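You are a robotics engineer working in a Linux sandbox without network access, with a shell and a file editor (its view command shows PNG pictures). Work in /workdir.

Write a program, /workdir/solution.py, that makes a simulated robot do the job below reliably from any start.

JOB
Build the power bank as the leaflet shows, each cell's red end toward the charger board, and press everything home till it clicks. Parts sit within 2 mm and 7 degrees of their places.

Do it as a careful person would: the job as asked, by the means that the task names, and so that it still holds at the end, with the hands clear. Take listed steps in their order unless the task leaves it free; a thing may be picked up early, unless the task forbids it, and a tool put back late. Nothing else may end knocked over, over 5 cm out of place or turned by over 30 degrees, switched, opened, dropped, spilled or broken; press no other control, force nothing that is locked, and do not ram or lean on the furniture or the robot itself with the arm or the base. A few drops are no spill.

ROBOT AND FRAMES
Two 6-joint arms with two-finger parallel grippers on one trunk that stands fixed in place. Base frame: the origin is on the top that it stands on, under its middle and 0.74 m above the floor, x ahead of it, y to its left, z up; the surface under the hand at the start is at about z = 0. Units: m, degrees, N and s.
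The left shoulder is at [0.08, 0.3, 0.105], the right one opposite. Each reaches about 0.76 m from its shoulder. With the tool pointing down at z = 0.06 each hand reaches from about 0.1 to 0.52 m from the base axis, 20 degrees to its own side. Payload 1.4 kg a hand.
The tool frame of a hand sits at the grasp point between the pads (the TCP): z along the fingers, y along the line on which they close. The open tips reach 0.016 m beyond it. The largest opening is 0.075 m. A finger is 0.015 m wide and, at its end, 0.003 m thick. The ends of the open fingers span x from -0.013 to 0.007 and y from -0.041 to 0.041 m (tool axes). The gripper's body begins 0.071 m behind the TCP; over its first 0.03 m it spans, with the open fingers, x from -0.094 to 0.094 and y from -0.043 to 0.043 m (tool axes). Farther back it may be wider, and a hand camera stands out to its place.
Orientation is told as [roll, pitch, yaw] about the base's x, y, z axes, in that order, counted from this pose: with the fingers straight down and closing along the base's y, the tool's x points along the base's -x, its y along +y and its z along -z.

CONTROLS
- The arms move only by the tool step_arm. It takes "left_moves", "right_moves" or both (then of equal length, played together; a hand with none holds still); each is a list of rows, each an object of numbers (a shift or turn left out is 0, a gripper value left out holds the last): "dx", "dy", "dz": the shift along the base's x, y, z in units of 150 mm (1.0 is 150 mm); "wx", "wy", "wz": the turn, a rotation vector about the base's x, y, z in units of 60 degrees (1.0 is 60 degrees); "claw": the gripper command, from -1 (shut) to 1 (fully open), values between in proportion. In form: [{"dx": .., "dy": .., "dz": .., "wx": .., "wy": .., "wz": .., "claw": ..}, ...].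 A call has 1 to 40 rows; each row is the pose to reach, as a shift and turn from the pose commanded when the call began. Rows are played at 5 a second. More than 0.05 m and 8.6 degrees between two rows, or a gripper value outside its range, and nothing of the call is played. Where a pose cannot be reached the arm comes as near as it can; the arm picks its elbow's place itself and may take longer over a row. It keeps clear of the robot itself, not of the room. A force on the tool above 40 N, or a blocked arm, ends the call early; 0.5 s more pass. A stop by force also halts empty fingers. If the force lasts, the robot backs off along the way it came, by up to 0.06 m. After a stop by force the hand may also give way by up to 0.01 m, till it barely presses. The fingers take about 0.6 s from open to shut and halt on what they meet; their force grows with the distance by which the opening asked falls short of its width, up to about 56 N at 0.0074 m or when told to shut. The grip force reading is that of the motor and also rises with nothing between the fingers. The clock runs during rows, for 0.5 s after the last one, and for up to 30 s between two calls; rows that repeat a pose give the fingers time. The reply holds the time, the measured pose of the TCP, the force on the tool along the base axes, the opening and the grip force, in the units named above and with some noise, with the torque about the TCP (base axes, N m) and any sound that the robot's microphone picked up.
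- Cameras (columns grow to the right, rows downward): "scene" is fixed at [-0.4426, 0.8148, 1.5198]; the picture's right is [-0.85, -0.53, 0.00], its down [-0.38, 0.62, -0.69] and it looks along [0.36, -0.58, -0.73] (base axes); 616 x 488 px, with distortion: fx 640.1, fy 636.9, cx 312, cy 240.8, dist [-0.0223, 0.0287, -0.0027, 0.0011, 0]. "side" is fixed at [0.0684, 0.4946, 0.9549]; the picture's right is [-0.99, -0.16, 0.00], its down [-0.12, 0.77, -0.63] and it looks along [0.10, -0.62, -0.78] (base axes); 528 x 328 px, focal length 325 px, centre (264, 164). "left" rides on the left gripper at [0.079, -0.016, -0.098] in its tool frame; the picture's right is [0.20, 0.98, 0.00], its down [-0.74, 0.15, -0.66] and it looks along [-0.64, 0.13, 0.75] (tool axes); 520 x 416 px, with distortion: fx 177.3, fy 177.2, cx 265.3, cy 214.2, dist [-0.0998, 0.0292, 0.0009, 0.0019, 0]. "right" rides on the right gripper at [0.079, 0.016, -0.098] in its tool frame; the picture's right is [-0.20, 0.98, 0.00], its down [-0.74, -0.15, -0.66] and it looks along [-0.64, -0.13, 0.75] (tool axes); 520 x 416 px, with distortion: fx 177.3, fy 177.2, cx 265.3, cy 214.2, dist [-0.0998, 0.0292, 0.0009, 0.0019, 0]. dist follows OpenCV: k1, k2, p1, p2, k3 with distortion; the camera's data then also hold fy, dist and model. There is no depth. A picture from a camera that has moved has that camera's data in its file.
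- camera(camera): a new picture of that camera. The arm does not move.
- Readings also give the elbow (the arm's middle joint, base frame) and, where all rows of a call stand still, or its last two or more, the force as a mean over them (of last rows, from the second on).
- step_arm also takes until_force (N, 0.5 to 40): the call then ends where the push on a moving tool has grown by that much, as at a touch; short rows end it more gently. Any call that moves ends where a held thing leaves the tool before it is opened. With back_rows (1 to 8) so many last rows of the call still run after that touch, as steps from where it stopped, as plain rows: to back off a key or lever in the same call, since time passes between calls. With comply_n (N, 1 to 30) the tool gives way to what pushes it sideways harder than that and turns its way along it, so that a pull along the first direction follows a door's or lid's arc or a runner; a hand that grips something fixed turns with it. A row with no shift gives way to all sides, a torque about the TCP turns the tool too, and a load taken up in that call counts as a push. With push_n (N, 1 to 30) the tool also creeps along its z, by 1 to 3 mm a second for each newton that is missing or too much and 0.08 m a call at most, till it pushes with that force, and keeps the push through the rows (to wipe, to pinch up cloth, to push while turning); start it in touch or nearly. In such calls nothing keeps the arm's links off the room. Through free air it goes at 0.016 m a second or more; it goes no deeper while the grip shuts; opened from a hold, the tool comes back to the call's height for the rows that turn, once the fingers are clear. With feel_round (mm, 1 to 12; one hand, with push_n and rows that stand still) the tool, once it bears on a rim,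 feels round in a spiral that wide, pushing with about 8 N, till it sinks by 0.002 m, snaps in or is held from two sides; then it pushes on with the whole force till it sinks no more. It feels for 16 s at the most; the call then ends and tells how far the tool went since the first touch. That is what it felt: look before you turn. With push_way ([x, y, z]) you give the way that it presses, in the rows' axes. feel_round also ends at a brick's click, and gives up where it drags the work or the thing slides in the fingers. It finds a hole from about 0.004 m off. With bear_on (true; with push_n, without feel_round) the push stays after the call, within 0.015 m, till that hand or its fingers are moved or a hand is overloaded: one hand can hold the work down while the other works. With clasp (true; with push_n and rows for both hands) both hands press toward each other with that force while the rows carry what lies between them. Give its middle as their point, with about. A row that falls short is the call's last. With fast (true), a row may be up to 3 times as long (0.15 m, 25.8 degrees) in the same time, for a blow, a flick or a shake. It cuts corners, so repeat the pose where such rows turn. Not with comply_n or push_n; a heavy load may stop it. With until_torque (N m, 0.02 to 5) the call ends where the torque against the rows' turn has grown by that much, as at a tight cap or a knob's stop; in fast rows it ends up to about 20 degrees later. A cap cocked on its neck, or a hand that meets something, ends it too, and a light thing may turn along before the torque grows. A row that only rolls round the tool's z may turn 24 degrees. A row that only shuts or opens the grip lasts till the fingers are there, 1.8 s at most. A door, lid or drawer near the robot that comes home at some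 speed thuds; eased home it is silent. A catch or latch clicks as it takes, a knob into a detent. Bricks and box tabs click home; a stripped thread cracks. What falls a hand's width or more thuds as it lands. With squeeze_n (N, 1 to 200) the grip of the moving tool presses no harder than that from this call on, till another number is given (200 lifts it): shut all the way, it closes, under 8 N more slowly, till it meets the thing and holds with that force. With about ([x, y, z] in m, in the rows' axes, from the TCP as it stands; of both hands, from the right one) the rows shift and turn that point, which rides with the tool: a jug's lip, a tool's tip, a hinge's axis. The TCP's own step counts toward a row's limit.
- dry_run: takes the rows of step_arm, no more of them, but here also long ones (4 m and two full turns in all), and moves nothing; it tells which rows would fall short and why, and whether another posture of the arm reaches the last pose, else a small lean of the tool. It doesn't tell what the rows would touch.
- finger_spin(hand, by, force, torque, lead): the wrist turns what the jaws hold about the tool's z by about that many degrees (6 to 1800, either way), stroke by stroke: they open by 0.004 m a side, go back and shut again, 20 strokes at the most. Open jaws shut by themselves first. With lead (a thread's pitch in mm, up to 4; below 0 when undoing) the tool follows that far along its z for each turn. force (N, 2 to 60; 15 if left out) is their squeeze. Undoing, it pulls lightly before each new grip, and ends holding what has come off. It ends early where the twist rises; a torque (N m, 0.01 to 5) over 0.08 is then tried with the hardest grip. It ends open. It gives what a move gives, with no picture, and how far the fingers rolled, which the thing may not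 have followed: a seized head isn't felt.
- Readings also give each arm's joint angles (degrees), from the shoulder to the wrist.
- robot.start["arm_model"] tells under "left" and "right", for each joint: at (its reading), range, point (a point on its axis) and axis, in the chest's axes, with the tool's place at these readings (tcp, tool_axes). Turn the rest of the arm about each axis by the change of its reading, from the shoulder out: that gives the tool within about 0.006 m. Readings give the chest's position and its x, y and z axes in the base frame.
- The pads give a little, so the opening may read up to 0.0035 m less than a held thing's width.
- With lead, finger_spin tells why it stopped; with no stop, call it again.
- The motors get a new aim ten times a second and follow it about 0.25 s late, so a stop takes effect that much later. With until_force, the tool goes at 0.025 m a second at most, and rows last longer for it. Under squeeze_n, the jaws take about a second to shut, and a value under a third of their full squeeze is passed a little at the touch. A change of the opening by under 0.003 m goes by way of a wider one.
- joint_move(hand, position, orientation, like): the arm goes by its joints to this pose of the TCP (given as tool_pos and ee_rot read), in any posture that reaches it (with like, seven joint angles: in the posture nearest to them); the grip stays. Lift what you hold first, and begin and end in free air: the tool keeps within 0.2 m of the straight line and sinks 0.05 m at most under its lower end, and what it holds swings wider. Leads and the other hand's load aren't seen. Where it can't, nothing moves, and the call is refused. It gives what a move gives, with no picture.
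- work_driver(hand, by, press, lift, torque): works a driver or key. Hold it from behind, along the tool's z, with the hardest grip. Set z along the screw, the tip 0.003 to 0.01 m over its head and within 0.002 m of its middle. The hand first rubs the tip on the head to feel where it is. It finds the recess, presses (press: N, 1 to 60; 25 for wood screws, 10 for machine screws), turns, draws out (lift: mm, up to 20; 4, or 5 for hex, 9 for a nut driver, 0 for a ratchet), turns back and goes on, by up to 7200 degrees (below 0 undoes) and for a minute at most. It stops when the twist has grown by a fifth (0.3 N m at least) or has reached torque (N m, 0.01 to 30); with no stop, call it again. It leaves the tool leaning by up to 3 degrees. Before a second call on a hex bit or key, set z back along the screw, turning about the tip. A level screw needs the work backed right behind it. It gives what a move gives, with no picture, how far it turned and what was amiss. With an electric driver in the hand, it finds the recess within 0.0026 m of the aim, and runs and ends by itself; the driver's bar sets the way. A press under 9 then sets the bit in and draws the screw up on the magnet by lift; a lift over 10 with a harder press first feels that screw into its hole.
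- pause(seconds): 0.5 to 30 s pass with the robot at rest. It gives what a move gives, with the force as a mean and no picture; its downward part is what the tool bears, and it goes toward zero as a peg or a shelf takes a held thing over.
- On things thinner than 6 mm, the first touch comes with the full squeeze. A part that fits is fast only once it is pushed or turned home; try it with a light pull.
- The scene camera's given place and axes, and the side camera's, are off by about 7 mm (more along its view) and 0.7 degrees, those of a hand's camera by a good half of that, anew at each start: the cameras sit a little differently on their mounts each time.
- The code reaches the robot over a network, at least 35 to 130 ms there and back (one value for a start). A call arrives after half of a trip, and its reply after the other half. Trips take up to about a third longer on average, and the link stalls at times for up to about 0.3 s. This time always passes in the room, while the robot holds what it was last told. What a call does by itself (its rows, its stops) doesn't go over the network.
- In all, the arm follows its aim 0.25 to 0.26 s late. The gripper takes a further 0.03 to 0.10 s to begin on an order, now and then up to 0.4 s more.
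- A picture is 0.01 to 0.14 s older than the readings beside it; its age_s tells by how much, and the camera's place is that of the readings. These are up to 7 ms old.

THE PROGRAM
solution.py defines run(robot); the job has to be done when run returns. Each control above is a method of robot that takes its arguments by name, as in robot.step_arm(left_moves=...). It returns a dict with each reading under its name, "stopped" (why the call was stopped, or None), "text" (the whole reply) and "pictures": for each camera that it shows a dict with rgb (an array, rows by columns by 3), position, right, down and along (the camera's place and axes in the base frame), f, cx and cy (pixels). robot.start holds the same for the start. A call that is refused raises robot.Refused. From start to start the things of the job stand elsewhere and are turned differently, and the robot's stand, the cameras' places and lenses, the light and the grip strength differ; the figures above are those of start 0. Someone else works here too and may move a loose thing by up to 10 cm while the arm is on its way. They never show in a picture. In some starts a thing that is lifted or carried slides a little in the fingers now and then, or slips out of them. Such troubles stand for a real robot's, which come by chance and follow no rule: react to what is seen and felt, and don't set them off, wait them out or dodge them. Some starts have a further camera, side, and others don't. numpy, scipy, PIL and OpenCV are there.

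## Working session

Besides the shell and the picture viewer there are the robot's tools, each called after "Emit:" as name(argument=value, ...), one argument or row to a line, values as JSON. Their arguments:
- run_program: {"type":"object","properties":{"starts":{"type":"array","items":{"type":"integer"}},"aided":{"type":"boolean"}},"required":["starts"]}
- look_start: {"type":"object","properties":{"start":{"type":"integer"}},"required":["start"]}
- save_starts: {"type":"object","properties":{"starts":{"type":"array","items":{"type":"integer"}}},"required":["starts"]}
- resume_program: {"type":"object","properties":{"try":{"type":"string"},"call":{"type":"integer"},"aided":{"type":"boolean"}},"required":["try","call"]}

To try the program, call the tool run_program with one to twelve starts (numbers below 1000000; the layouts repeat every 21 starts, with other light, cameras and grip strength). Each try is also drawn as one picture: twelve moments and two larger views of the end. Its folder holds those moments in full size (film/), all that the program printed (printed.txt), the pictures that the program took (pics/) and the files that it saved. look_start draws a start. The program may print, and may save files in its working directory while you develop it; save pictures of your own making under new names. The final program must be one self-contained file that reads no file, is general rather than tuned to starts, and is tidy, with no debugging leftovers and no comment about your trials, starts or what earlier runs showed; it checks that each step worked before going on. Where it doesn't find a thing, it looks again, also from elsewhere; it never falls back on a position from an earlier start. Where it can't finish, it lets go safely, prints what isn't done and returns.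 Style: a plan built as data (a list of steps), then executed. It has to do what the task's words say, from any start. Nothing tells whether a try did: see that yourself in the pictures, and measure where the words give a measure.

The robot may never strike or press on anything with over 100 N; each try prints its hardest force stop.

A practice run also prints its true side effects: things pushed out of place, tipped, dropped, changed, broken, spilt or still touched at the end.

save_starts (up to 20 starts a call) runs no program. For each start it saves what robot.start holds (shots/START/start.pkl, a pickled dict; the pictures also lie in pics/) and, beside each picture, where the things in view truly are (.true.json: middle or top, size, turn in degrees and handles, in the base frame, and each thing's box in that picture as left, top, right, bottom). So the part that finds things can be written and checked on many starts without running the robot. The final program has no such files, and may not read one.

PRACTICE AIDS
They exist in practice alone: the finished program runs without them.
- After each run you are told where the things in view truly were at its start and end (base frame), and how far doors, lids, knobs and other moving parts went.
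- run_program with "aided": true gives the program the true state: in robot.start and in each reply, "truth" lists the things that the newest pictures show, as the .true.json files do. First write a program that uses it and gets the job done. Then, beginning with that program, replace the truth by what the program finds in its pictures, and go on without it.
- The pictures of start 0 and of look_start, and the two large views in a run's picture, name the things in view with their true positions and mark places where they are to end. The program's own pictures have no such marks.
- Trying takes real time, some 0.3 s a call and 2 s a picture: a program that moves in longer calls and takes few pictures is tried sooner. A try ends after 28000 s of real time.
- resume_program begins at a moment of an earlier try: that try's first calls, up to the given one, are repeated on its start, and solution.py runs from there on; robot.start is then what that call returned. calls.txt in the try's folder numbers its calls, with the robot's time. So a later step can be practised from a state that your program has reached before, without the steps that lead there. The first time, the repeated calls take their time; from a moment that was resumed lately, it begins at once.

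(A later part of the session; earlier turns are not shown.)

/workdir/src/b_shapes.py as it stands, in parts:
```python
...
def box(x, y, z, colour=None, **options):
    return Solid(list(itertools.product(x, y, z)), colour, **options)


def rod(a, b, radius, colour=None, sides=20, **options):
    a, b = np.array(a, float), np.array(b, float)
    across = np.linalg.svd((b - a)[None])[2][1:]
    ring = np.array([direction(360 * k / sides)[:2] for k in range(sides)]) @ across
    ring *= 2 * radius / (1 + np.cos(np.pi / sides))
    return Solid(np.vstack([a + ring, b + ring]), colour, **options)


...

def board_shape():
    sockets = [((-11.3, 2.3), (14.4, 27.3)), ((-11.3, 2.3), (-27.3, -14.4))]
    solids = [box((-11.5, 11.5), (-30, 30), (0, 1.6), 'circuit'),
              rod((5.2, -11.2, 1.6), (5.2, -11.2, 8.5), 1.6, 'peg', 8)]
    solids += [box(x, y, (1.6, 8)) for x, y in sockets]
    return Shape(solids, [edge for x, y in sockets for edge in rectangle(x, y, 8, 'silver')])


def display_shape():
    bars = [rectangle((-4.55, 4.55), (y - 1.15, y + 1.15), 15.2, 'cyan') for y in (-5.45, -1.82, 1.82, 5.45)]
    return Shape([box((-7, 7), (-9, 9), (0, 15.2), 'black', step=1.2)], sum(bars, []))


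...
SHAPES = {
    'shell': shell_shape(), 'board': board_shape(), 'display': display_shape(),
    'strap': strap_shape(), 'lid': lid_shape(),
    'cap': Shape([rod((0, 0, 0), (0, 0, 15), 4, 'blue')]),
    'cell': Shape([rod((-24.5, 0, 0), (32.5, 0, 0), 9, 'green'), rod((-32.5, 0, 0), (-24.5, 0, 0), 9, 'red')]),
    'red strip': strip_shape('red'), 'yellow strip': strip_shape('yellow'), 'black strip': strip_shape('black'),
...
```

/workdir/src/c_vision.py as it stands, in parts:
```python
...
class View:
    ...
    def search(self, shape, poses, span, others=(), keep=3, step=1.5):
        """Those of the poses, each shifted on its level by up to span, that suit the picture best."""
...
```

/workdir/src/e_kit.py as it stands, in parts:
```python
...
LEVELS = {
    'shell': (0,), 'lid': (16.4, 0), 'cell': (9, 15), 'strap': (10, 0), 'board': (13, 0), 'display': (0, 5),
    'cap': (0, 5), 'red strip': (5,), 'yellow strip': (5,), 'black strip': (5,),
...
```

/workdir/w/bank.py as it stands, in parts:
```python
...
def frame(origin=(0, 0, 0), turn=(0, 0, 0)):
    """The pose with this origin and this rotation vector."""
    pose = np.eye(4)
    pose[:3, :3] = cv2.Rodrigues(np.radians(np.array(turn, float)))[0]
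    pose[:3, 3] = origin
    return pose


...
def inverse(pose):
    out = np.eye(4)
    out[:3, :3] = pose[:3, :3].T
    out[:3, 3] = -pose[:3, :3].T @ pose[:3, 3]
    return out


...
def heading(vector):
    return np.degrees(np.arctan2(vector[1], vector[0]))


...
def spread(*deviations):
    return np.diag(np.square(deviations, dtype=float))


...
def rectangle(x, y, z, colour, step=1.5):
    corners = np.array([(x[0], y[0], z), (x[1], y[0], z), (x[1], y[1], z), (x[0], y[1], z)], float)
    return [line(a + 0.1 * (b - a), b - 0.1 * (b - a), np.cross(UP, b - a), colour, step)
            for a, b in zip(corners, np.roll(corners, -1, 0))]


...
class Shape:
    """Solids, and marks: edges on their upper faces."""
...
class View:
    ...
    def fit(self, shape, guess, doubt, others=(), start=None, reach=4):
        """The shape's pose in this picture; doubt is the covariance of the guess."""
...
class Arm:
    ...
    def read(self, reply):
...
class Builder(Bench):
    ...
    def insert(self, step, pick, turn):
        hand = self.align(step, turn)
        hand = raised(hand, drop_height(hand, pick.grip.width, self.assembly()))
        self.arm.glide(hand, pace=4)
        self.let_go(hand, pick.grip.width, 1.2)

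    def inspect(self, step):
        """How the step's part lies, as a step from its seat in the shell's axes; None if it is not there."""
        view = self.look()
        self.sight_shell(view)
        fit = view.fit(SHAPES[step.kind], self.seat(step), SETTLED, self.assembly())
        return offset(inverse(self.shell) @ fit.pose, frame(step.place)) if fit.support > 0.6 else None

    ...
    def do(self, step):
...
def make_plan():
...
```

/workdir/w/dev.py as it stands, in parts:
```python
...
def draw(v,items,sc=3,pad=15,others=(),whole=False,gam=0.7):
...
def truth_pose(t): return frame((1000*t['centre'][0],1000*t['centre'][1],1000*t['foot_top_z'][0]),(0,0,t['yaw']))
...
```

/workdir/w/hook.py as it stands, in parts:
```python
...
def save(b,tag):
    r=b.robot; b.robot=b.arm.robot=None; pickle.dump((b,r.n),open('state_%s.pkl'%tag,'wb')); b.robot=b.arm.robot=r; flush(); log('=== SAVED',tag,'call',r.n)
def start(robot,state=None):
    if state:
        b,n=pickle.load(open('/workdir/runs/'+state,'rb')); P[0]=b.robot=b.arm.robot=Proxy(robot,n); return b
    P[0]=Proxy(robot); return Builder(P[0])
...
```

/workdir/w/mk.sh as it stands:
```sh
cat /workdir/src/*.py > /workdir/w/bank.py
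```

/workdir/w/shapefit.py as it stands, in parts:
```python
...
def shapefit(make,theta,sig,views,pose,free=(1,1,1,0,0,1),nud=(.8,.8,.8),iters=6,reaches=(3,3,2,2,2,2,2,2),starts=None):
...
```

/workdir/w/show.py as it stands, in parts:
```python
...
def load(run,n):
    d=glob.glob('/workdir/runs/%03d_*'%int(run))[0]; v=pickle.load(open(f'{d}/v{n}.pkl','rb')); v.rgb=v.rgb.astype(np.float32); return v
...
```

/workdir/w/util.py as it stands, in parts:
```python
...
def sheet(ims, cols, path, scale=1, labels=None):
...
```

```bash
cd /workdir && cat w/hook.py w/show.py w/shapefit.py w/plantest.py w/lay.py solution.py; cat runs/014_start14/log.txt | cut -c1-220 | head -80
```

```text
"""Development harness: logging, checkpoints, overlays."""
import sys; sys.path.insert(0,'/workdir/w')
import pickle, time, os, traceback
import bank
from bank import *
np.set_printoptions(precision=2,suppress=True,linewidth=200)
class Proxy:
    def __init__(s,robot,n=0): s.r=robot; s.n=n; s.start=robot.start; s.Refused=robot.Refused; s.t=0; s.truth=None
    def step_arm(s,**k):
        s.n+=1; r=s.r.step_arm(**k); s.t=r['t']; s.last=r
        if r['stopped'] or any(w in r['text'] for w in ('click','thud','crack','sound','out of reach','would meet')):
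            log('   !!',r['stopped'],[l for l in r['text'].split('\n') if not l.startswith(('left_','right_','chest','t:','truth'))][:4])
        return r
    def camera(s,**k):
        s.n+=1; r=s.r.camera(**k); s.truth=r.get('truth'); return r
    def dry_run(s,**k): s.n+=1; return s.r.dry_run(**k)
    def pause(s,**k): s.n+=1; return s.r.pause(**k)
P=[None]; DEPTH=[0]; F=[None]; VIEWS=[]
def log(*a):
    if F[0] is None: F[0]=open('log.txt','w')
    print('[%d %.0fs]'%(P[0].n,P[0].t),*a,file=F[0],flush=True)
def short(x):
    if isinstance(x,np.ndarray) and x.shape==(4,4): return 'P(%.1f,%.1f,%.1f h%.1f t%.1f)'%(*x[:3,3],heading(x[:3,0]),min(angle_between(x[:3,2],UP),angle_between(x[:3,2],-UP)))
    if isinstance(x,Part): return '%s@%s'%(x.kind,short(x.pose))
    if isinstance(x,Step): return x.name
    if isinstance(x,View): return 'v%d'%getattr(x,'n',-1)
    if isinstance(x,Pick): return 'Pick(%s y%d w%.0f o%.0f c%.1f)'%(short(x.reach),x.grip.yaw,x.grip.width,x.opening,x.cost)
    if isinstance(x,Fit): return 'Fit(%s s%.2f v%.2f)'%(short(x.pose),x.support,x.seen)
    if isinstance(x,(list,tuple)): return '('+' '.join(short(i) for i in x[:6])+')' if len(x)<=6 else '[%d]'%len(x)
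    if isinstance(x,np.ndarray): return str(x.round(2)) if x.size<=24 else 'arr'
    if isinstance(x,(float,np.floating)): return '%.2f'%x
    return str(x)[:40]
def trace(cls,name,after=None):
    if not hasattr(cls,name): return
    f=getattr(cls,name)
    def g(self,*a,**k):
        before=' '.join(short(x) for x in a)+' '+' '.join('%s=%s'%(n,short(x)) for n,x in k.items()); DEPTH[0]+=1
        try: r=f(self,*a,**k)
        except Trouble as e:
            DEPTH[0]-=1; log(' '*DEPTH[0]+name,before,'TROUBLE',e); raise
        DEPTH[0]-=1; log(' '*DEPTH[0]+name,before,'->',short(r),after(self,a,k,r) if after else ''); return r
    setattr(cls,name,g)
_look=Bench.look
def look(self):
    v=_look(self); v.n=P[0].n; v.fits=[]; v.truth=P[0].truth; VIEWS.append(v); return v
Bench.look=look
_fit=View.fit
def fit(self,shape,*a,**k):
    f=_fit(self,shape,*a,**k)
    if hasattr(self,'fits'): self.fits.append(([n for n,s in SHAPES.items() if s is shape][0],f))
    return f
View.fit=fit
def flush():
    for v in VIEWS:
        w=View(np.clip(v.rgb,0,255).round().astype(np.uint8),v.lens,v.joints,v.hand,v.mount,v.opening); w.n,w.fits,w.truth=v.n,v.fits,v.truth
        pickle.dump(w,open('v%d.pkl'%v.n,'wb'))
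    VIEWS.clear()
def save(b,tag):
    r=b.robot; b.robot=b.arm.robot=None; pickle.dump((b,r.n),open('state_%s.pkl'%tag,'wb')); b.robot=b.arm.robot=r; flush(); log('=== SAVED',tag,'call',r.n)
def start(robot,state=None):
    if state:
        b,n=pickle.load(open('/workdir/runs/'+state,'rb')); P[0]=b.robot=b.arm.robot=Proxy(robot,n); return b
    P[0]=Proxy(robot); return Builder(P[0])
lastfit=lambda s,a,k,r: short(a[0].fits[-1][1]) if a[0].fits else ''
err=lambda s,a,k,r: 'err %s F %s'%(short(offset(s.pose,a[0])),short(s.force))
for n in ('approach','choose','pick_up','align','insert','press','confirm','find','stage','put_down','let_go','spot_for','recover','fetch'): trace(Builder,n)
trace(Builder,'inspect',lambda s,a,k,r:short(VIEWS[-1].fits[-1][1])+short(VIEWS[-1]))
trace(Bench,'calibrate',lambda s,a,k,r:short(s.shell)+short(s.arm.chain.errors))
trace(Chain,'calibrate'); trace(Room,'measure',lambda s,a,k,r:short(s.wall)+short(s.stand)+str([(int(a),int(b)) for a,b in zip(s.leaflets,s.leaflets[1:]) if b-a>11]))
trace(Bench,'fit_mount',lambda s,a,k,r:short(offset(s.mount,s.given)))
trace(Bench,'get_bearings',lambda s,a,k,r:'\n'+'\n'.join('     %s %.2f'%(short(p),p.worth) for p in s.loose))
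trace(Bench,'sight_shell',lastfit); trace(Bench,'sight_held',lambda s,a,k,r:lastfit(s,a,k,r)+' held '+short(s.held.pose))
trace(Arm,'settle',lambda s,a,k,r:err(s,a,k,r)+' trim '+short(s.trim)); trace(Arm,'glide',err); trace(Arm,'grip',lambda s,a,k,r:'%.1f'%s.opening)
def guarded(f):
    def run(robot):
        t=time.time()
        try: f(robot)
        except Exception: log(traceback.format_exc()); print(traceback.format_exc()[-600:])
        flush(); print('calls',P[0].n,'sim %.0f real %.0f cpu %.0f'%(P[0].t,time.time()-t,time.process_time()))
    return run
from dev import *
import glob
def load(run,n):
    d=glob.glob('/workdir/runs/%03d_*'%int(run))[0]; v=pickle.load(open(f'{d}/v{n}.pkl','rb')); v.rgb=v.rgb.astype(np.float32); return v
def crop(v,box,size,items=(),gam=.7):
    im=(255*(np.clip(v.rgb,0,255)/255)**gam).astype(np.uint8); x0,y0,x1,y1=box; sc=size/(x1-x0)
    o=cv2.resize(im[y0:y1,x0:x1],None,fx=sc,fy=sc,interpolation=cv2.INTER_CUBIC)
    for shape,pose in items:
        e=v.edges(shape,pose)[0]
        if len(e):
            for p in v.traced(e,pose)[0]: cv2.circle(o,(int(((p[0]-x0+.5)*sc-.5)*16),int(((p[1]-y0+.5)*sc-.5)*16)),12,(255,0,255),-1,cv2.LINE_AA,4)
    return o
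if __name__=='__main__':
    # show.py run n1,n2 [x0,y0,x1,y1] [raw]
    run=sys.argv[1]; ns=sys.argv[2].split(','); box=tuple(map(int,sys.argv[3].split(','))) if len(sys.argv)>3 else (110,40,410,260); ims=[];lab=[]
    both=len(sys.argv)>4 and sys.argv[4]=='both'; raw=len(sys.argv)>4 and sys.argv[4]=='raw'
    for n in ns:
        v=load(run,n); last={}
        for k,f in v.fits:
            if k not in last or f.support>=last[k].support-.1: last[k]=f
        size=750 if len(ns)*(1+both)<=4 else 500
        if both or raw: ims.append(crop(v,box,size)); lab.append(n)
        if not raw: ims.append(crop(v,box,size,[(SHAPES[k],f.pose) for k,f in last.items() if f.support>.3])); lab.append(n)
    sheet(ims,min(len(ims),2 if size==750 else 3),'/workdir/w/a.png',labels=lab)
from dev import *
from scipy.spatial import cKDTree
def shapefit(make,theta,sig,views,pose,free=(1,1,1,0,0,1),nud=(.8,.8,.8),iters=6,reaches=(3,3,2,2,2,2,2,2),starts=None):
    names=list(theta); th=np.array([theta[n] for n in names],float); th0=th.copy(); sg=np.array([sig.get(n,1.0) for n in names])
    N=np.zeros((len(views),3)); bias=0
    if starts is not None: N=np.array([s[:3,3]-pose[:3,3] for s in starts])
    for it in range(iters):
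        S=make(**dict(zip(names,th))); rows=[];rhs=[];n=len(th); M=n+6+3*len(views)+1
        Sp=[make(**dict(zip(names,th+.05*np.eye(n)[k]))) for k in range(n)]; allm=[]
        for i,v in enumerate(views):
            P=frame(N[i])@pose; e,_=v.edges(S,P)
            if len(e)<8: continue
            miss,sure,sl=v.misses(e,P,reaches[it]); px,al,ac=v.traced(e,P); J=np.zeros((len(e),M))
            for k in range(n):
                e2=Sp[k].edges(carry(inverse(P),v.camera[:3,3])); p2,_,a2=v.traced(e2,P)
                d,ix=cKDTree(np.c_[e2.points,a2*3,e2.colours*9]).query(np.c_[e.points,ac*3,e.colours*9])
                J[:,k]=np.where(np.abs(((p2[ix]-px)*ac).sum(1))<.4,((p2[ix]-px)*ac).sum(1)/.05,0)
            J[:,n:n+6]=sl; J[:,n+6+3*i:n+9+3*i]=sl[:,:3]; J[:,-1]=1
            w=np.sqrt(sure/(1+((miss-bias)/(.3*reaches[it]))**2)**2)/.3*min(1,np.sqrt(60/len(e)))
            rows.append(J*w[:,None]); rhs.append(miss*w); allm.append((miss-bias)[sure>.3])
        pr=np.r_[1/sg,[.01 if f else 100 for f in free],np.tile(1/np.array(nud),len(views)),1/.15]
        cur=np.r_[th-th0,np.zeros(6),N.ravel(),0]
        A=np.vstack(rows+[np.diag(pr)]); b=np.r_[np.concatenate(rhs),-pr*cur]
        x=np.linalg.lstsq(A,b,rcond=None)[0]; C=np.sqrt(np.diag(np.linalg.inv(A.T@A)))
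        th=th+x[:n]; pose=nudged(pose,x[n:n+6]); N+=x[n+6:-1].reshape(-1,3); bias=x[-1]
    m=np.concatenate(allm)
    print('  '.join('%s=%.2f(%.2f)'%t for t in zip(names,th,C)),'| bias %.2f'%bias,'med %.2f'%np.median(np.abs(m)),'in %.2f'%(np.abs(m)<.8).mean(),'pose',pose[:3,3],'nud',np.abs(N).max(0))
    return make(**dict(zip(names,th))),[frame(k)@pose for k in N]
from lay import *
NAME={'shell':'shell','lid':'bank lid','cell':'green cell','strap':'strap','board':'charger','display':'display','cap':'button cap','red strip':'red contact','yellow strip':'yellow contact','black strip':'black contact'}
SEATS=[('board',(-73.6,0,8.4)),('cap',(-68.4,-11.2,10)),('display',(-73.6,3,10)),('red strip',(-56,0,3.9)),('yellow strip',(14,0,3.9)),('black strip',(84,0,3.9))]+[('cell',(x,y,12.9)) for x in (-21,49) for y in (0,-22.05,22.05)]+[('strap',(x,0,17.7)) for x in (-21,49)]+[('lid',(0,0,21))]
def tp(kind,t):
    P=truth_pose(t)
    if kind=='cell': P[2,3]=1000*t['centre'][2]
    return P
for n in map(int,sys.argv[1:] or range(21)):
    s=pickle.load(open(f'shots/{n}/start.pkl','rb')); T=layout(n); ch=Chain(s); room=Room(ch); t0=time.time()
    dy={2:50,6:100,7:100,11:100,12:50,15:100,19:50,20:100}.get(n,0); dx=-50 if n in (2,19) else 0
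    room.wall=frame((300,-748+dy,0),(0,0,-90)); room.stand=frame((530+dx,-300+dy,0)); room.leaflets=np.r_[-260:170:10,340:700:10].astype(float)
    parts=[(k,tp(k,t)) for k in NAME for t in T if NAME[k] in t['name']]; shell=parts[0][1]; done=[(SHAPES['shell'],shell)]; parts=parts[1:]; out=[]
    for kind,xyz in SEATS:
        seat=shell@frame(xyz); mine=sorted([p for p in parts if p[0]==kind],key=lambda p:length(p[1][:2,3]-shell[:2,3]))
        if not mine: out.append(kind+':-'); continue
        p=mine[0]; parts=[x for x in parts if x is not p]; others=done+[(SHAPES[k],P) for k,P in parts]
        best=None; anyp=None
        for k,pk in enumerate(picks(room,kind,p[1],others)):
            if anyp is None or pk.cost<anyp.cost: anyp=pk
            if pk.grip.fits and (best is None or pk.cost<best[0]):
                c,tw=landing(room,kind,pk.hold,pk.grip.width,seat,done)
                if c<np.inf and (best is None or c+pk.cost<best[0]): best=(c+pk.cost,pk,tw)
            if k>40: break
        tl=lambda pk:round(angle_between(pk.reach[:3,2],-UP))
        if best: out.append('%s:%.0f/d%.0f%s'%(kind[:3],best[0],drop_height(best[2]@best[1].hold,best[1].grip.width,done),'/t%d'%tl(best[1]) if tl(best[1]) else ''))
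        else: out.append('%s:%s'%(kind[:3].upper(),'STAGE/t%d'%tl(anyp) if anyp else 'NONE%s'%p[1][:2,3].round()))
        done.append((SHAPES[kind],seat))
    print(n,'%.0fs'%(time.time()-t0),' '.join(out),flush=True)
from dev import *
import json,glob
def layout(n):
    T={}
    for m in (n,n+21):
      for f in glob.glob(f'/workdir/shots/{m}/pics/*.true.json'):
        for t in json.load(open(f))['things']: T[(t['name'],round(t['centre'][0],2),round(t['centre'][1],2))]=t
      if T: break
    return list(T.values())
if __name__=='__main__':
  for n in range(21):
    s=pickle.load(open(f'shots/{n}/start.pkl','rb')); T=layout(n)
    def f(key): return ' '.join('(%d,%d,%d%s)'%(1000*t['centre'][0],1000*t['centre'][1],t['yaw'],'' if key in('shell','lid','charger') else ' z%d'%(1000*t['foot_top_z'][0])) for t in T if key in t['name'])
    far=max([t for t in T if 'green cell' in t['name']],key=lambda t:np.hypot(t['centre'][0]-.06,t['centre'][1]+.3))
    print(n,len(T),'L',np.round(s['left_tool_pos'],2),'sh',f('shell'),'lid',f('bank lid'),'bd',f('charger'),'blk',f('black contact'),'cap',f('button cap'),'dis',f('display'),'str',f('strap'),'far',np.round(far['centre'][:2],2))
import sys; sys.path.insert(0,'/workdir/w')
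from hook import *
@guarded
def run(robot):
    b=start(robot,'013_start14/state_0.pkl')
    for c in ((282,-100,18),(300,-604,9)):
        az=heading(np.array(c)-b.arm.chain.foot)
        poses=[frame(c,(0,0,az+y))@frame(turn=(0,p,0))@DOWN@frame((-x,0,-d)) for y,p,x,d in ((0,0,30,30),(50,0,0,30),(100,0,20,30),(100,0,70,30),(0,25,0,30),(0,-20,10,40),(-50,0,0,30),(-100,0,10,30),(-100,0,60,30))]
        for v in b.looks_from([drawn_back(p,load_of(75),42) for p in poses],(75,)): log(v.n)
[46 57s] 46
[48 59s] 48
[50 62s] 50
[52 63s] 52
[54 68s] 54
[56 70s] 56
[58 73s] 58
[60 74s] 60
[62 78s] 62
[64 81s] 64
[66 82s] 66
[68 87s] 68
[70 90s] 70
[72 92s] 72
```

```bash
cd /workdir && cat w/dev.py w/util.py && python w/show.py 14 46,48,50,52,54,56 170,90,350,250 raw && echo ok
```

```text
import sys; sys.path.insert(0,'/workdir/w')
import pickle, time
from bank import *
from util import sheet
np.set_printoptions(precision=2,suppress=True,linewidth=170)
def camT(p): return from_axes(1000*np.array(p['position']),p['right'],p['down'],p['along'])
class FakeRobot:
    def __init__(s,start): s.start=start
def old_views(run):
    D=pickle.load(open(f'/workdir/runs/{run}/log.pkl','rb')); arm=Arm(FakeRobot(D['start']))
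    given=inverse(arm.reading@TIP)@camT(D['start']['pictures']['right']); V=[]
    for l in D['log']:
        if l['name']=='side': continue
        arm.read(l['r']); p=l['pic']; hand=camT(p)@inverse(given); q=arm.told.solve(hand,arm.joints)
        v=View(p['rgb'].astype(np.float32),Lens(p),q,hand,given,arm.opening); v.name=l['name']; v.truth=l['truth']; V.append(v)
    return arm,given,V
def draw(v,items,sc=3,pad=15,others=(),whole=False,gam=0.7):
    uv=[];
    for shape,pose in items:
        e=shape if isinstance(shape,Edges) else v.edges(shape,pose,[o for o in others if o[1] is not pose])[0]
        if len(e): uv.append(v.traced(e,pose)[0])
    im=(255*(np.clip(v.rgb,0,255)/255)**gam).astype(np.uint8)
    if not uv: return im
    q=np.vstack(uv); x0,y0=np.maximum(q.min(0)-pad,0).astype(int); x1,y1=(q.max(0)+pad).astype(int)
    if whole: x0,y0,x1,y1=0,0,520,340
    if sc<0: sc=-sc/max(min(x1,520)-x0,min(y1,416)-y0)
    o=cv2.resize(im[y0:y1,x0:x1],None,fx=sc,fy=sc,interpolation=cv2.INTER_CUBIC)
    for p in q: cv2.circle(o,(int(((p[0]-x0+.5)*sc-.5)*16),int(((p[1]-y0+.5)*sc-.5)*16)),14,(255,0,255),-1,cv2.LINE_AA,4)
    return o
def prep(run,fing):
    arm,given,V=old_views(run); g=np.mean([v.rgb[375:410,260:330].mean((0,1)) for v in V[8:14]],0); g=(g.mean()/g).astype(np.float32)
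    for v in V: v.rgb=v.rgb*g
    m=find_mount([V[k] for k in fing],given)
    for v in V: v.mount=m
    return arm,m,V
def truth_pose(t): return frame((1000*t['centre'][0],1000*t['centre'][1],1000*t['foot_top_z'][0]),(0,0,t['yaw']))
def find_shell(v):
    S=SHAPES['shell']; best=None
    for c,l,w,a in v.patches('white',15):
        if 120<l<250 and 50<w<125:
            poses=[frame((c[0],c[1],z),(0,0,a+d)) for d in (-8,-4,0,4,8) for z in (-8,0,8)]
            for p in v.search(S,poses,20):
                f=v.fit(S,p,spread(20,20,10,4,4,8),reach=7); f=v.fit(S,p,spread(20,20,10,4,4,8),start=f.pose,reach=3)
                if best is None or f.support*f.seen**.3>best.support*best.seen**.3: best=f
    if best is None: return None
    P=np.array([(x,y,3.9) for x in (-47,23.2) for y in (-22,0,22)]); a=[v.tint_at(carry(best.pose,P*s),'red').mean() for s in ((1,1,1),(-1,-1,1))]
    if a[1]>a[0]: best.pose=best.pose@frame(turn=(0,0,180))
    best.tell=abs(a[1]-a[0]); return best
import pickle, cv2, numpy as np
def sheet(ims, cols, path, scale=1, labels=None):
    ims=[cv2.resize(np.ascontiguousarray(i),None,fx=scale,fy=scale,interpolation=cv2.INTER_CUBIC) if scale!=1 else i.copy() for i in ims]
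    h=max(i.shape[0] for i in ims); w=max(i.shape[1] for i in ims)
    rows=(len(ims)+cols-1)//cols
    out=np.zeros((rows*h,cols*w,3),np.uint8)
    for k,i in enumerate(ims):
        y,x=k//cols*h,k%cols*w
        out[y:y+i.shape[0],x:x+i.shape[1]]=i
        cv2.putText(out,str(labels[k] if labels is not None else k),(x+3,y+14),0,0.5,(255,255,0),1,cv2.LINE_AA)
    cv2.imwrite(path,out[...,::-1])
ok
```

View /workdir/w/a.png

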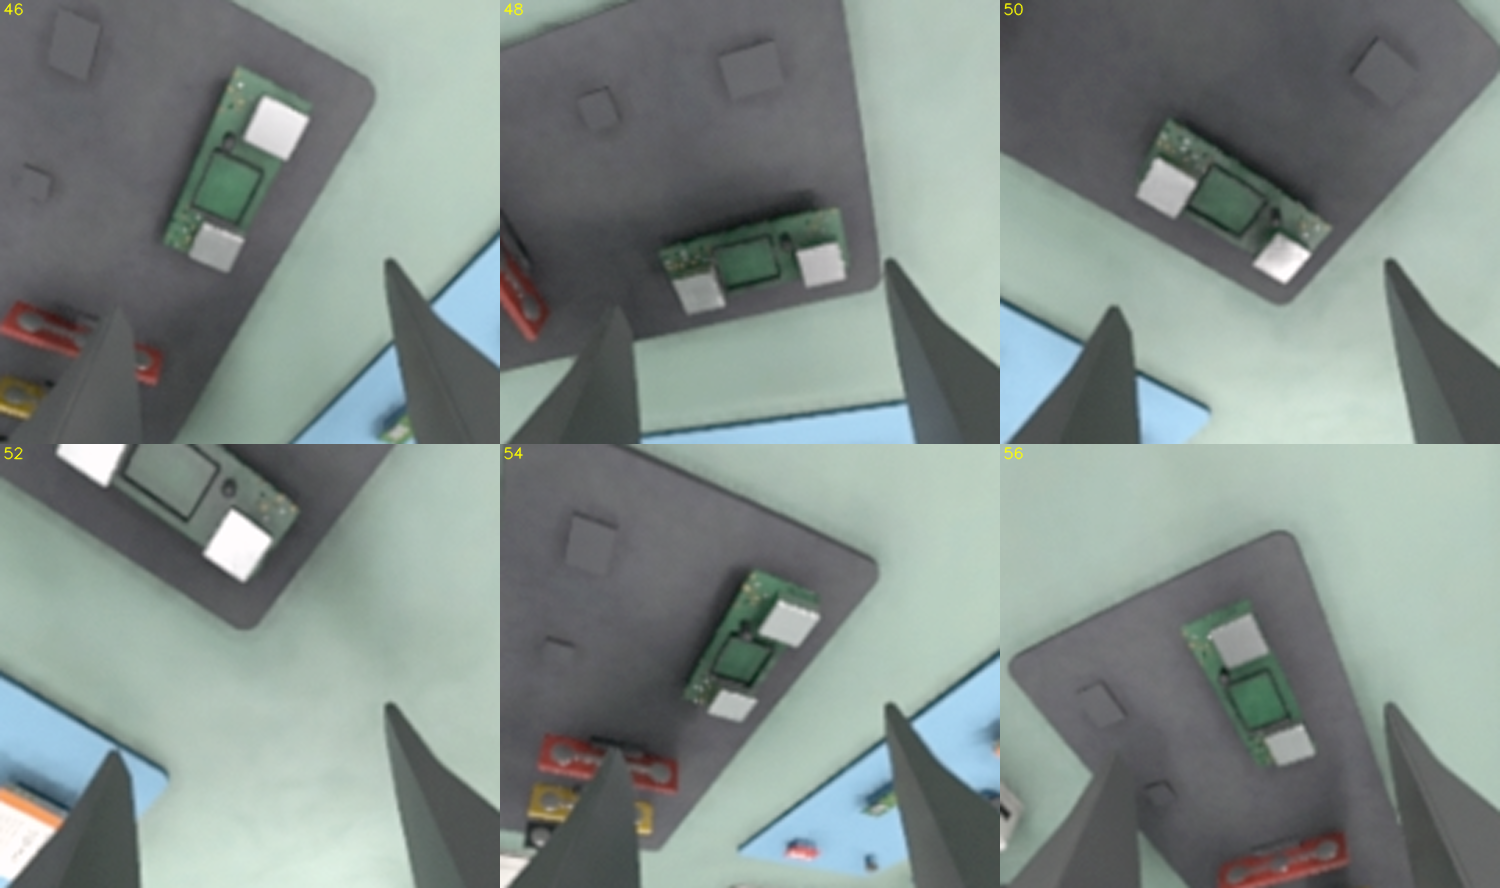

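```bash
cd /workdir && cat > w/t12.py <<'E'
from show import *
from shapefit import shapefit
V=[load(14,n) for n in (46,48,50,52,54,56,58,60)]
t=[t for t in V[0].truth if 'charger' in t['name']][0] if isinstance(V[0].truth,list) else None
print(t)
def make(hx=11.5,hy=30,t=1.6,ux0=-11.3,ux1=2.3,uy0=14.4,uy1=27.3,uz=8,fx=7.85,fy=9.65,fc=3,fw=.6,fz=3,px=5.2,py=-11.2,pr=1.6,pz=8):
    sockets=[((ux0,ux1),(uy0,uy1)),((ux0,ux1),(-uy1,-uy0))]
    solids=[box((-hx,hx),(-hy,hy),(0,t),'circuit'),rod((px,py,1.6),(px,py,pz),pr,'peg',8,step=1)]
    solids+=[box(x,y,(1.6,uz)) for x,y in sockets]
    solids+=[box((s*(fx-fw),s*(fx+fw)),(fc-fy,fc+fy),(1.6,fz),'peg') for s in(-1,1)]+[box((-fx,fx),(fc+s*(fy-fw),fc+s*(fy+fw)),(1.6,fz),'peg') for s in (-1,1)]
    return Shape(solids,[e for x,y in sockets for e in rectangle(x,y,uz,'silver')])
S=make(); P0=truth_pose(t); st=[]
for v in V:
    ps=v.search(S,[P0@frame(turn=(0,0,a)) for a in (-4,0,4)],10)
    if not ps: st.append(P0); continue
    f=v.fit(S,ps[0],spread(10,10,.5,1,1,5)); st.append(f.pose); print(v.n,f.pose[:3,3],heading(f.pose[:3,0]),f.support,f.seen)
import inspect
th={k:p.default for k,p in inspect.signature(make).parameters.items()}
pose=st[0].copy(); pose[:3,3]=np.mean([s[:3,3] for s in st[:7]],0)
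S,Ps=shapefit(make,th,{'t':.01,'fw':.3,'pr':.4,'fz':2,'pz':3},V[:7],pose,free=(1,1,1,1,1,1),starts=st[:7],iters=8)
sheet([draw(v,[(S,p)],sc=-480) for v,p in zip(V,Ps)][:6],3,'w/a.png')
E
python w/t12.py
```

```text
{'name': 'charger board', 'centre': [0.281, -0.1, 0.018], 'size': [0.023, 0.06, 0.009], 'yaw': -86.0, 'tilt': 0, 'foot_top_z': [0.013, 0.022]}
46 [282.4  -99.02  13.64] -85.86812951893084 0.8211009174311926 1.0
48 [280.99 -97.03  13.43] -85.3456882473302 0.7008928571428571 1.0
50 [280.72 -97.77  13.93] -84.81972603823553 0.6517857142857143 1.0
52 [280.89 -98.05  14.17] -85.57048466865949 0.6140350877192983 1.0
54 [282.99 -98.8   13.2 ] -85.87001434926098 0.7548076923076923 1.0
56 [282.69 -99.53  13.31] -85.6554369768199 0.9122807017543859 1.0
58 [282.6  -99.88  13.64] -85.85502081543615 0.8583333333333333 1.0
60 [282.44 -99.33  14.17] -85.85860318699513 0.8347107438016529 1.0
hx=11.70(0.11)  hy=30.00(0.17)  t=1.60(0.01)  ux0=-11.36(0.11)  ux1=2.11(0.10)  uy0=14.44(0.11)  uy1=27.26(0.15)  uz=7.11(0.14)  fx=7.83(0.05)  fy=9.80(0.06)  fc=3.04(0.06)  fw=0.48(0.07)  fz=3.12(0.20)  px=5.30(0.09)  py=-11.34(0.10)  pr=1.63(0.08)  pz=8.05(0.44) | bias -0.25 med 0.16 in 0.92 pose [281.53 -98.99  16.07] nud [0.91 0.76 0.86]
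```

View /workdir/w/a.png

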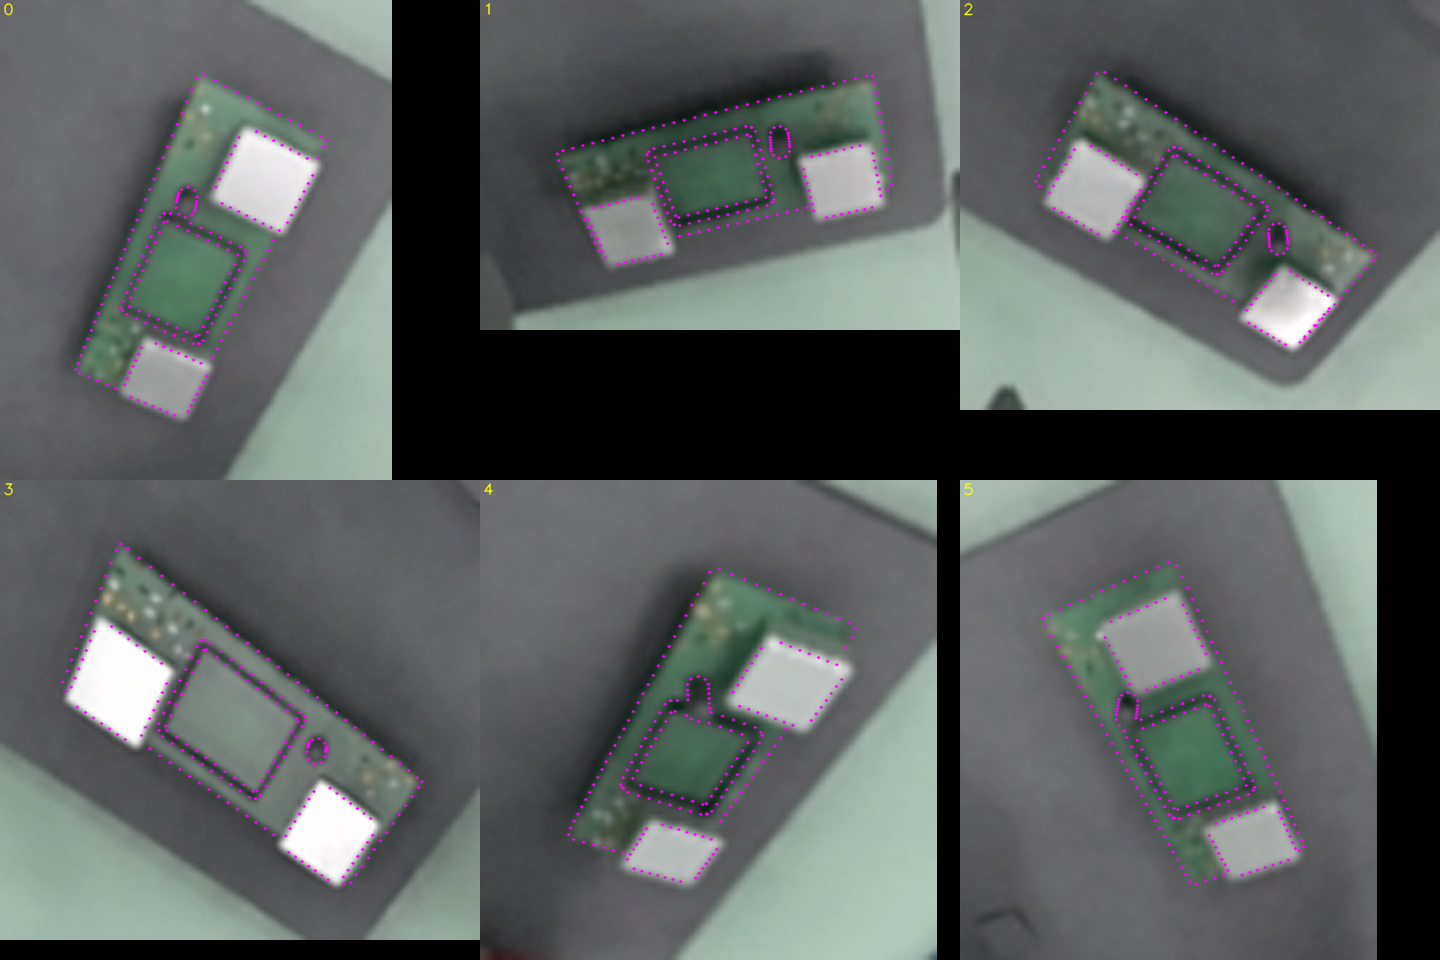

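```bash
cd /workdir && cat runs/013_start14/log.txt | cut -c1-260 | head -70; python - <<'E'
import sys; sys.path.insert(0,'w')
from show import *
v=load(14,46)
T={}
for n in range(46,73,2):
    for t in load(14,n).truth: T[(t['name'],tuple(t['centre']))]=t
for t in T.values(): print(t['name'],t['centre'],t['size'],t['yaw'],t['foot_top_z'])
E
```

```text
[8 10s]  fit_mount (v2 v4 v6 v8)  -> None [ 2.16  4.93  2.25  0.05 -0.32 -0.07]
[8 10s]   calibrate ((v2 Fit(P(286.8,-311.7,-1.0 h-83.8 t1.0) s0.96 v0.92)) (v4 Fit(P(282.6,-314.3,-2.6 h-84.4 t1.4) s1.00 v0.98)) (v6 Fit(P(279.2,-311.9,-2.8 h-84.2 t1.3) s1.00 v1.00)) (v8 Fit(P(275.7,-308.3,-2.3 h-84.3 t1.6) s0.95 v1.00)))  -> (P(283.8,-310.
[8 10s]  calibrate (v2 v4 v6 v8)  -> 4 P(283.8,-310.6,0.0 h-86.0 t0.0)[-0.44 -0.19 -0.38 -0.13  1.84 -0.   -0.    0.12  0.03 -0.07  0.09 -0.26  0.03  0.06 -0.01  0.01 -0.01]
[28 35s]  fit_mount [14]  -> None [ 2.1   4.78  1.94  0.03 -0.23 -0.15]
[28 35s]   calibrate [14]  -> (P(283.8,-310.1,0.0 h-85.7 t0.0) [1.75 1.24 3.5  1.81 2.08 0.71 2.12 1.86 1.01 2.12 1.68 3.94 2.17 1.62]) 
[28 35s]  calibrate [14]  -> 14 P(283.8,-310.1,0.0 h-85.7 t0.0)[-0.65  0.61 -0.79 -0.18  1.83  0.11 -0.1   0.95  1.04  0.2   0.05 -0.46 -1.39 -0.3  -0.4   0.02 -0.02]
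[28 35s]  measure [14]  -> None P(52.3,-747.9,0.0 h-91.0 t0.0)P(528.0,-291.8,0.0 h1.0 t0.0)[(-480, -250), (190, 340)]
[44 55s]  measure [22]  -> None P(60.1,-752.0,0.0 h-90.0 t0.0)P(528.0,-291.8,0.0 h1.0 t0.0)[(-480, -250), (190, 340)]
[44 55s] get_bearings   -> None 
     lid@P(389.2,-318.6,18.3 h-96.1 t0.3) 1.06
     board@P(280.1,-99.0,16.8 h-85.2 t2.5) 0.73
     red strip@P(373.2,-115.1,4.1 h-176.0 t0.4) 0.49
     cell@P(195.7,-418.0,1.0 h38.9 t2.1) 0.53
     cell@P(149.6,-432.1,6.3 h-117.7 t5.4) 0.73
     display@P(151.4,-346.3,3.5 h165.6 t1.1) 0.88
     cap@P(283.9,-464.6,-0.6 h164.8 t0.7) 0.65
     black strip@P(283.2,-112.7,3.8 h94.3 t6.6) 0.10
     cell@P(298.2,-604.4,8.0 h-170.1 t6.1) 0.75
     cell@P(118.5,-527.7,7.6 h92.0 t0.2) 0.49
     strap@P(298.8,-641.1,12.4 h104.3 t0.3) 0.63
     strap@P(200.1,-669.0,10.6 h103.6 t1.6) 0.40
     yellow strip@P(418.6,-112.9,5.4 h-176.4 t0.7) 0.54
     black strip@P(463.0,-108.3,5.8 h-176.1 t2.5) 0.57
     black strip@P(188.8,-401.2,4.6 h128.3 t5.4) 0.14
     black strip@P(288.6,-625.6,7.5 h93.5 t1.6) 0.04
     black strip@P(197.9,-642.5,8.0 h104.7 t2.2) 0.08
     cell@P(465.6,-468.4,6.9 h102.5 t1.8) 0.54
     cell@P(491.9,-585.9,14.5 h-87.3 t1.7) 0.33
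     black strip@P(376.6,-411.2,9.2 h-96.3 t8.5) 0.13
     black strip@P(321.5,-360.9,5.4 h-175.7 t4.0) 0.14
     black strip@P(413.0,-110.3,4.8 h-176.2 t2.2) 0.13
[44 55s] === SAVED 0 call 44
[44 55s]  find board  -> board@P(280.1,-99.0,16.8 h-85.2 t2.5) 
[44 55s]  choose board@P(280.1,-99.0,16.8 h-85.2 t2.5) charger board  -> (Pick(P(-3.0,0.0,4.5 h-0.0 t0.0) y180 w55 o67 c0.9) P(0.0,0.0,0.0 h0.0 t0.0)) 
[46 69s]  confirm board@P(280.1,-99.0,16.8 h-85.2 t2.5)  -> True 
[46 69s] approach charger board  -> (board@P(282.0,-100.5,16.3 h-85.5 t0.6) Pick(P(-3.0,0.0,4.5 h-0.0 t0.0) y180 w55 o67 c0.9) P(0.0,0.0,0.0 h0.0 t0.0)) 
[47 71s]  glide P(281.7,-97.4,31.0 h-85.5 t0.6)  -> True err [-0.82  0.52 -1.81  0.    0.14  0.09] F [0.3 0.7 0. ]
[49 77s]  settle P(281.7,-97.4,31.0 h-85.5 t0.6) 1.20  -> 0.42 err [-0.42  0.02 -0.6   0.01  0.14 -0.11] F [-1.   0.1 -1.9] trim [-0.02 -0.04 -0.1  -0.01  0.05  0.05]
[50 78s]  glide P(281.7,-97.5,20.8 h-85.5 t0.6) pace=6 -> True err [-0.2   0.54  0.92  0.14 -0.24  0.1 ] F [-0.7  1.1  0.6]
[51 80s]  grip 0 15  -> None 54.5
[52 82s]  glide P(281.7,-97.5,30.8 h-85.5 t0.6)  -> True err [ 0.38  0.17 -0.42 -0.29  0.1  -0.02] F [-0.5 -0.2 -1.5]
[52 82s] pick_up board@P(282.0,-100.5,16.3 h-85.5 t0.6) Pick(P(-3.0,0.0,4.5 h-0.0 t0.0) y180 w55 o67 c0.9)  -> None 
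[54 84s]   sight_held v54 arr  -> False Fit(P(277.3,-236.4,40.2 h-85.6 t1.7) s0.57 v0.78) held P(3.0,-0.0,5.4 h-0.0 t0.0)
[54 84s]  align charger board P(0.0,0.0,0.0 h0.0 t0.0)  TROUBLE the board is not where it was gripped
[54 84s] insert charger board Pick(P(-3.0,0.0,4.5 h-0.0 t0.0) y180 w55 o67 c0.9) P(0.0,0.0,0.0 h0.0 t0.0)  TROUBLE the board is not where it was gripped
[54 84s] Traceback (most recent call last):
  File "/workdir/w/hook.py", line 77, in run
    try: f(robot)
         ~^^^^^^^
  File "solution.py", line 7, in run
    b.do(step); save(b,str(k+1))
    ~~~~^^^^^^
  File "/workdir/w/bank.py", line 1448, in do
    self.insert(step, pick, turn)
    ~~~~~~~~~~~^^^^^^^^^^^^^^^^^^
  File "/workdir/w/hook.py", line 38, in g
    try: r=f(self,*a,**k)
           ~^^^^^^^^^^^^^
  File "/workdir/w/bank.py", line 1415, in insert
    hand = self.align(step, turn)
  File "/workdir/w/hook.py", line 38, in g
    try: r=f(self,*a,**k)
           ~^^^^^^^^^^^^^
  File "/workdir/w/bank.py", line 1396, in align
    raise Trouble(f'the {step.kind} is not where it was gripped')
bank.Trouble: the board is not where it was gripped

white bank shell [0.282, -0.311, 0.012] [0.178, 0.068, 0.024] -86.0 [0.0, 0.024]
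red contact strip [0.368, -0.119, 0.014] [0.004, 0.062, 0.017] 4.0 [0.005, 0.022]
yellow contact strip [0.414, -0.115, 0.014] [0.004, 0.062, 0.017] 4.0 [0.005, 0.022]
black contact strip [0.46, -0.112, 0.014] [0.004, 0.062, 0.017] 4.0 [0.005, 0.022]
charger board [0.281, -0.1, 0.018] [0.023, 0.06, 0.009] -86.0 [0.013, 0.022]
level display [0.15, -0.347, 0.008] [0.014, 0.018, 0.016] 166.0 [0.0, 0.016]
blue button cap [0.276, -0.464, 0.013] [0.008, 0.008, 0.015] -12.0 [0.005, 0.02]
round green cell [0.491, -0.592, 0.009] [0.065, 0.018, 0.018] -89.0 [0.0, 0.018]
round green cell [0.117, -0.528, 0.009] [0.065, 0.018, 0.018] 92.0 [0.0, 0.018]
round green cell [0.297, -0.603, 0.009] [0.065, 0.018, 0.018] -175.0 [-0.002, 0.021]
round green cell [0.189, -0.42, 0.009] [0.065, 0.018, 0.018] 39.0 [-0.003, 0.021]
round green cell [0.149, -0.431, 0.009] [0.065, 0.018, 0.018] -118.0 [0.0, 0.018]
round green cell [0.457, -0.471, 0.014] [0.065, 0.018, 0.018] 103.0 [0.005, 0.023]
orange cell strap [0.199, -0.667, 0.013] [0.014, 0.068, 0.006] -76.0 [0.01, 0.016]
orange cell strap [0.296, -0.642, 0.013] [0.014, 0.068, 0.006] -76.0 [0.01, 0.016]
blue bank lid [0.388, -0.321, 0.019] [0.178, 0.068, 0.005] -97.0 [0.016, 0.022]
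```

```bash
cd /workdir && python - <<'E'
import re
s=open('src/b_shapes.py').read()
a=s.index('def board_shape'); b=s.index('def display_shape')
s=s[:a]+'''def board_shape():
    sockets = [((-11.4, 2.1), (14.4, 27.3)), ((-11.4, 2.1), (-27.3, -14.4))]
    solids = [box((-11.6, 11.6), (-30, 30), (0, 1.6), 'circuit'),
              rod((5.3, -11.3, 1.6), (5.3, -11.3, 8), 1.6, 'peg', 8, step=1.2)]
    solids += [box(x, y, (1.6, 7.1)) for x, y in sockets]
    for s in (-1, 1):
        solids += [box((7.35 * s, 8.3 * s), (-6.8, 12.8), (1.6, 3.1), 'peg'),
                   box((-7.8, 7.8), (3 + 9.3 * s, 3 + 10.3 * s), (1.6, 3.1), 'peg')]
    return Shape(solids, [edge for x, y in sockets for edge in rectangle(x, y, 7.1, 'silver', 2.5)])


'''+s[b:]
open('src/b_shapes.py','w').write(s)
E
sed -i "s/'board': (13, 0)/'board': (15.5, 1)/" src/e_kit.py && sh w/mk.sh && cat > w/t13.py <<'E'
from show import *
from shapefit import shapefit
V=[load(14,n) for n in (62,64,66,68,70,72)]
def make(r=9,xr=-24.5,x0=-32.5,x1=32.5,rr=9):
    return Shape([rod((xr,0,0),(x1,0,0),r,'green'),rod((x0,0,0),(xr,0,0),rr,'red')])
S=make(); P0=frame((297,-603,9),(0,0,-175)); st=[]
for v in V:
    ps=v.search(S,[P0@frame(turn=(0,0,a)) for a in (-4,0,4,176,180,184)],10)
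    if not ps: st.append(P0); continue
    f=v.fit(S,ps[0],spread(10,10,.5,1,1,5)); st.append(f.pose); print(v.n,f.pose[:3,3],heading(f.pose[:3,0]),f.support,f.seen)
import inspect
th={k:p.default for k,p in inspect.signature(make).parameters.items()}
pose=st[0].copy(); pose[:3,3]=np.mean([s[:3,3] for s in st],0)
S,Ps=shapefit(make,th,{'xr':3},V,pose,free=(1,1,1,0,1,1),starts=st,iters=8)
ims=[]
for v,p in zip(V,Ps): ims+=[draw(v,[(S,p)],sc=-480)]
v=load(13,54); k,f=v.fits[-1]; g=v.fit(SHAPES['board'],f.pose,spread(2,2,2,3,3,3)); print(g.support,g.seen,(inverse(v.hand)@g.pose)[:3,3])
ims[-1]=draw(v,[(SHAPES['board'],g.pose)],sc=-480)
sheet(ims,3,'w/a.png')
E
python w/t13.py
```

```text
62 [ 298.34 -602.86    8.99] -174.95699564463473 0.7978723404255319 1.0
64 [ 300.43 -601.14    9.01] -174.80321620863194 0.776595744680851 1.0
66 [ 299.31 -601.89    9.16] -174.7977078225583 0.8617021276595744 1.0
68 [ 298.9  -605.58    8.83] -175.2366109760155 0.8526315789473684 1.0
70 [ 295.5  -604.59    8.58] -173.93166331417478 0.9578947368421052 1.0
72 [ 294.53 -603.83    8.72] -175.0457726945315 0.8829787234042553 1.0
r=8.64(0.08)  xr=-22.60(0.70)  x0=-31.66(0.70)  x1=31.46(0.71)  rr=8.93(0.09) | bias 0.24 med 0.16 in 0.97 pose [ 297.61 -602.39   12.61] nud [1.24 0.97 0.78]
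0.6685714285714286 0.8706467661691543 [ 1.03 -0.21  7.6 ]
```

View /workdir/w/a.png

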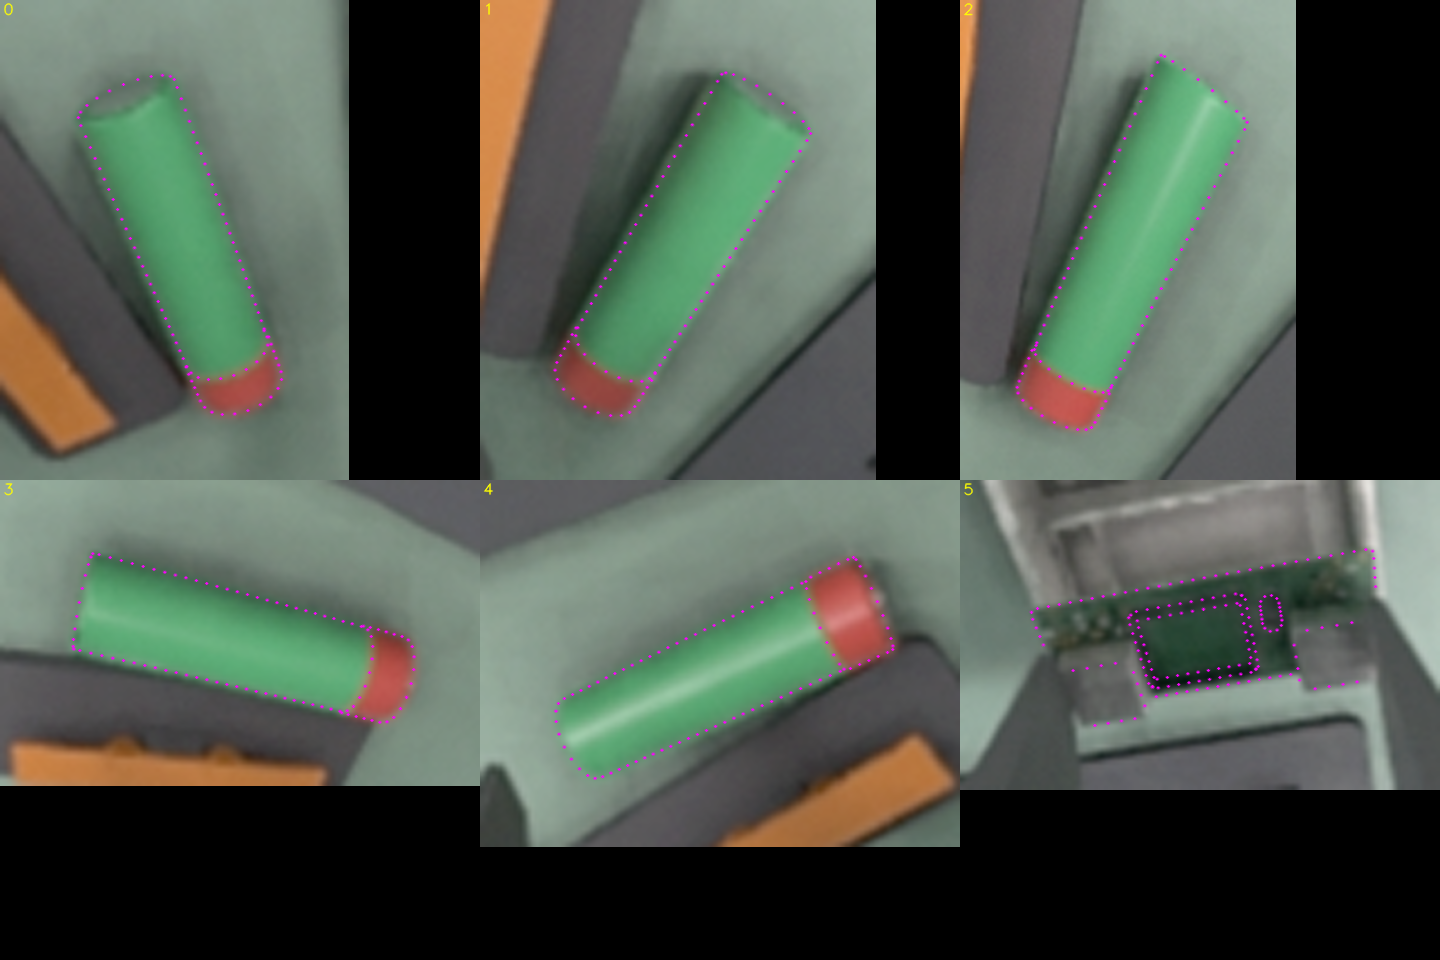

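```bash
cd /workdir && sed -i "s/rod((-24.5, 0, 0), (32.5, 0, 0), 9, 'green'), rod((-32.5, 0, 0), (-24.5, 0, 0), 9, 'red')/rod((-23, 0, 0), (32.2, 0, 0), 8.9, 'green'), rod((-32.2, 0, 0), (-23, 0, 0), 9, 'red')/" src/b_shapes.py && sh w/mk.sh && cat > solution.py <<'E'
import sys; sys.path.insert(0,'/workdir/w')
from hook import *
@guarded
def run(robot):
    b=start(robot,'013_start14/state_0.pkl')
    b.loose=[p for p in b.loose if p.worth>.2]
    for k,step in enumerate(make_plan()[:3]):
        b.do(step); save(b,str(k+1))
E
```

```text
(no output)
```

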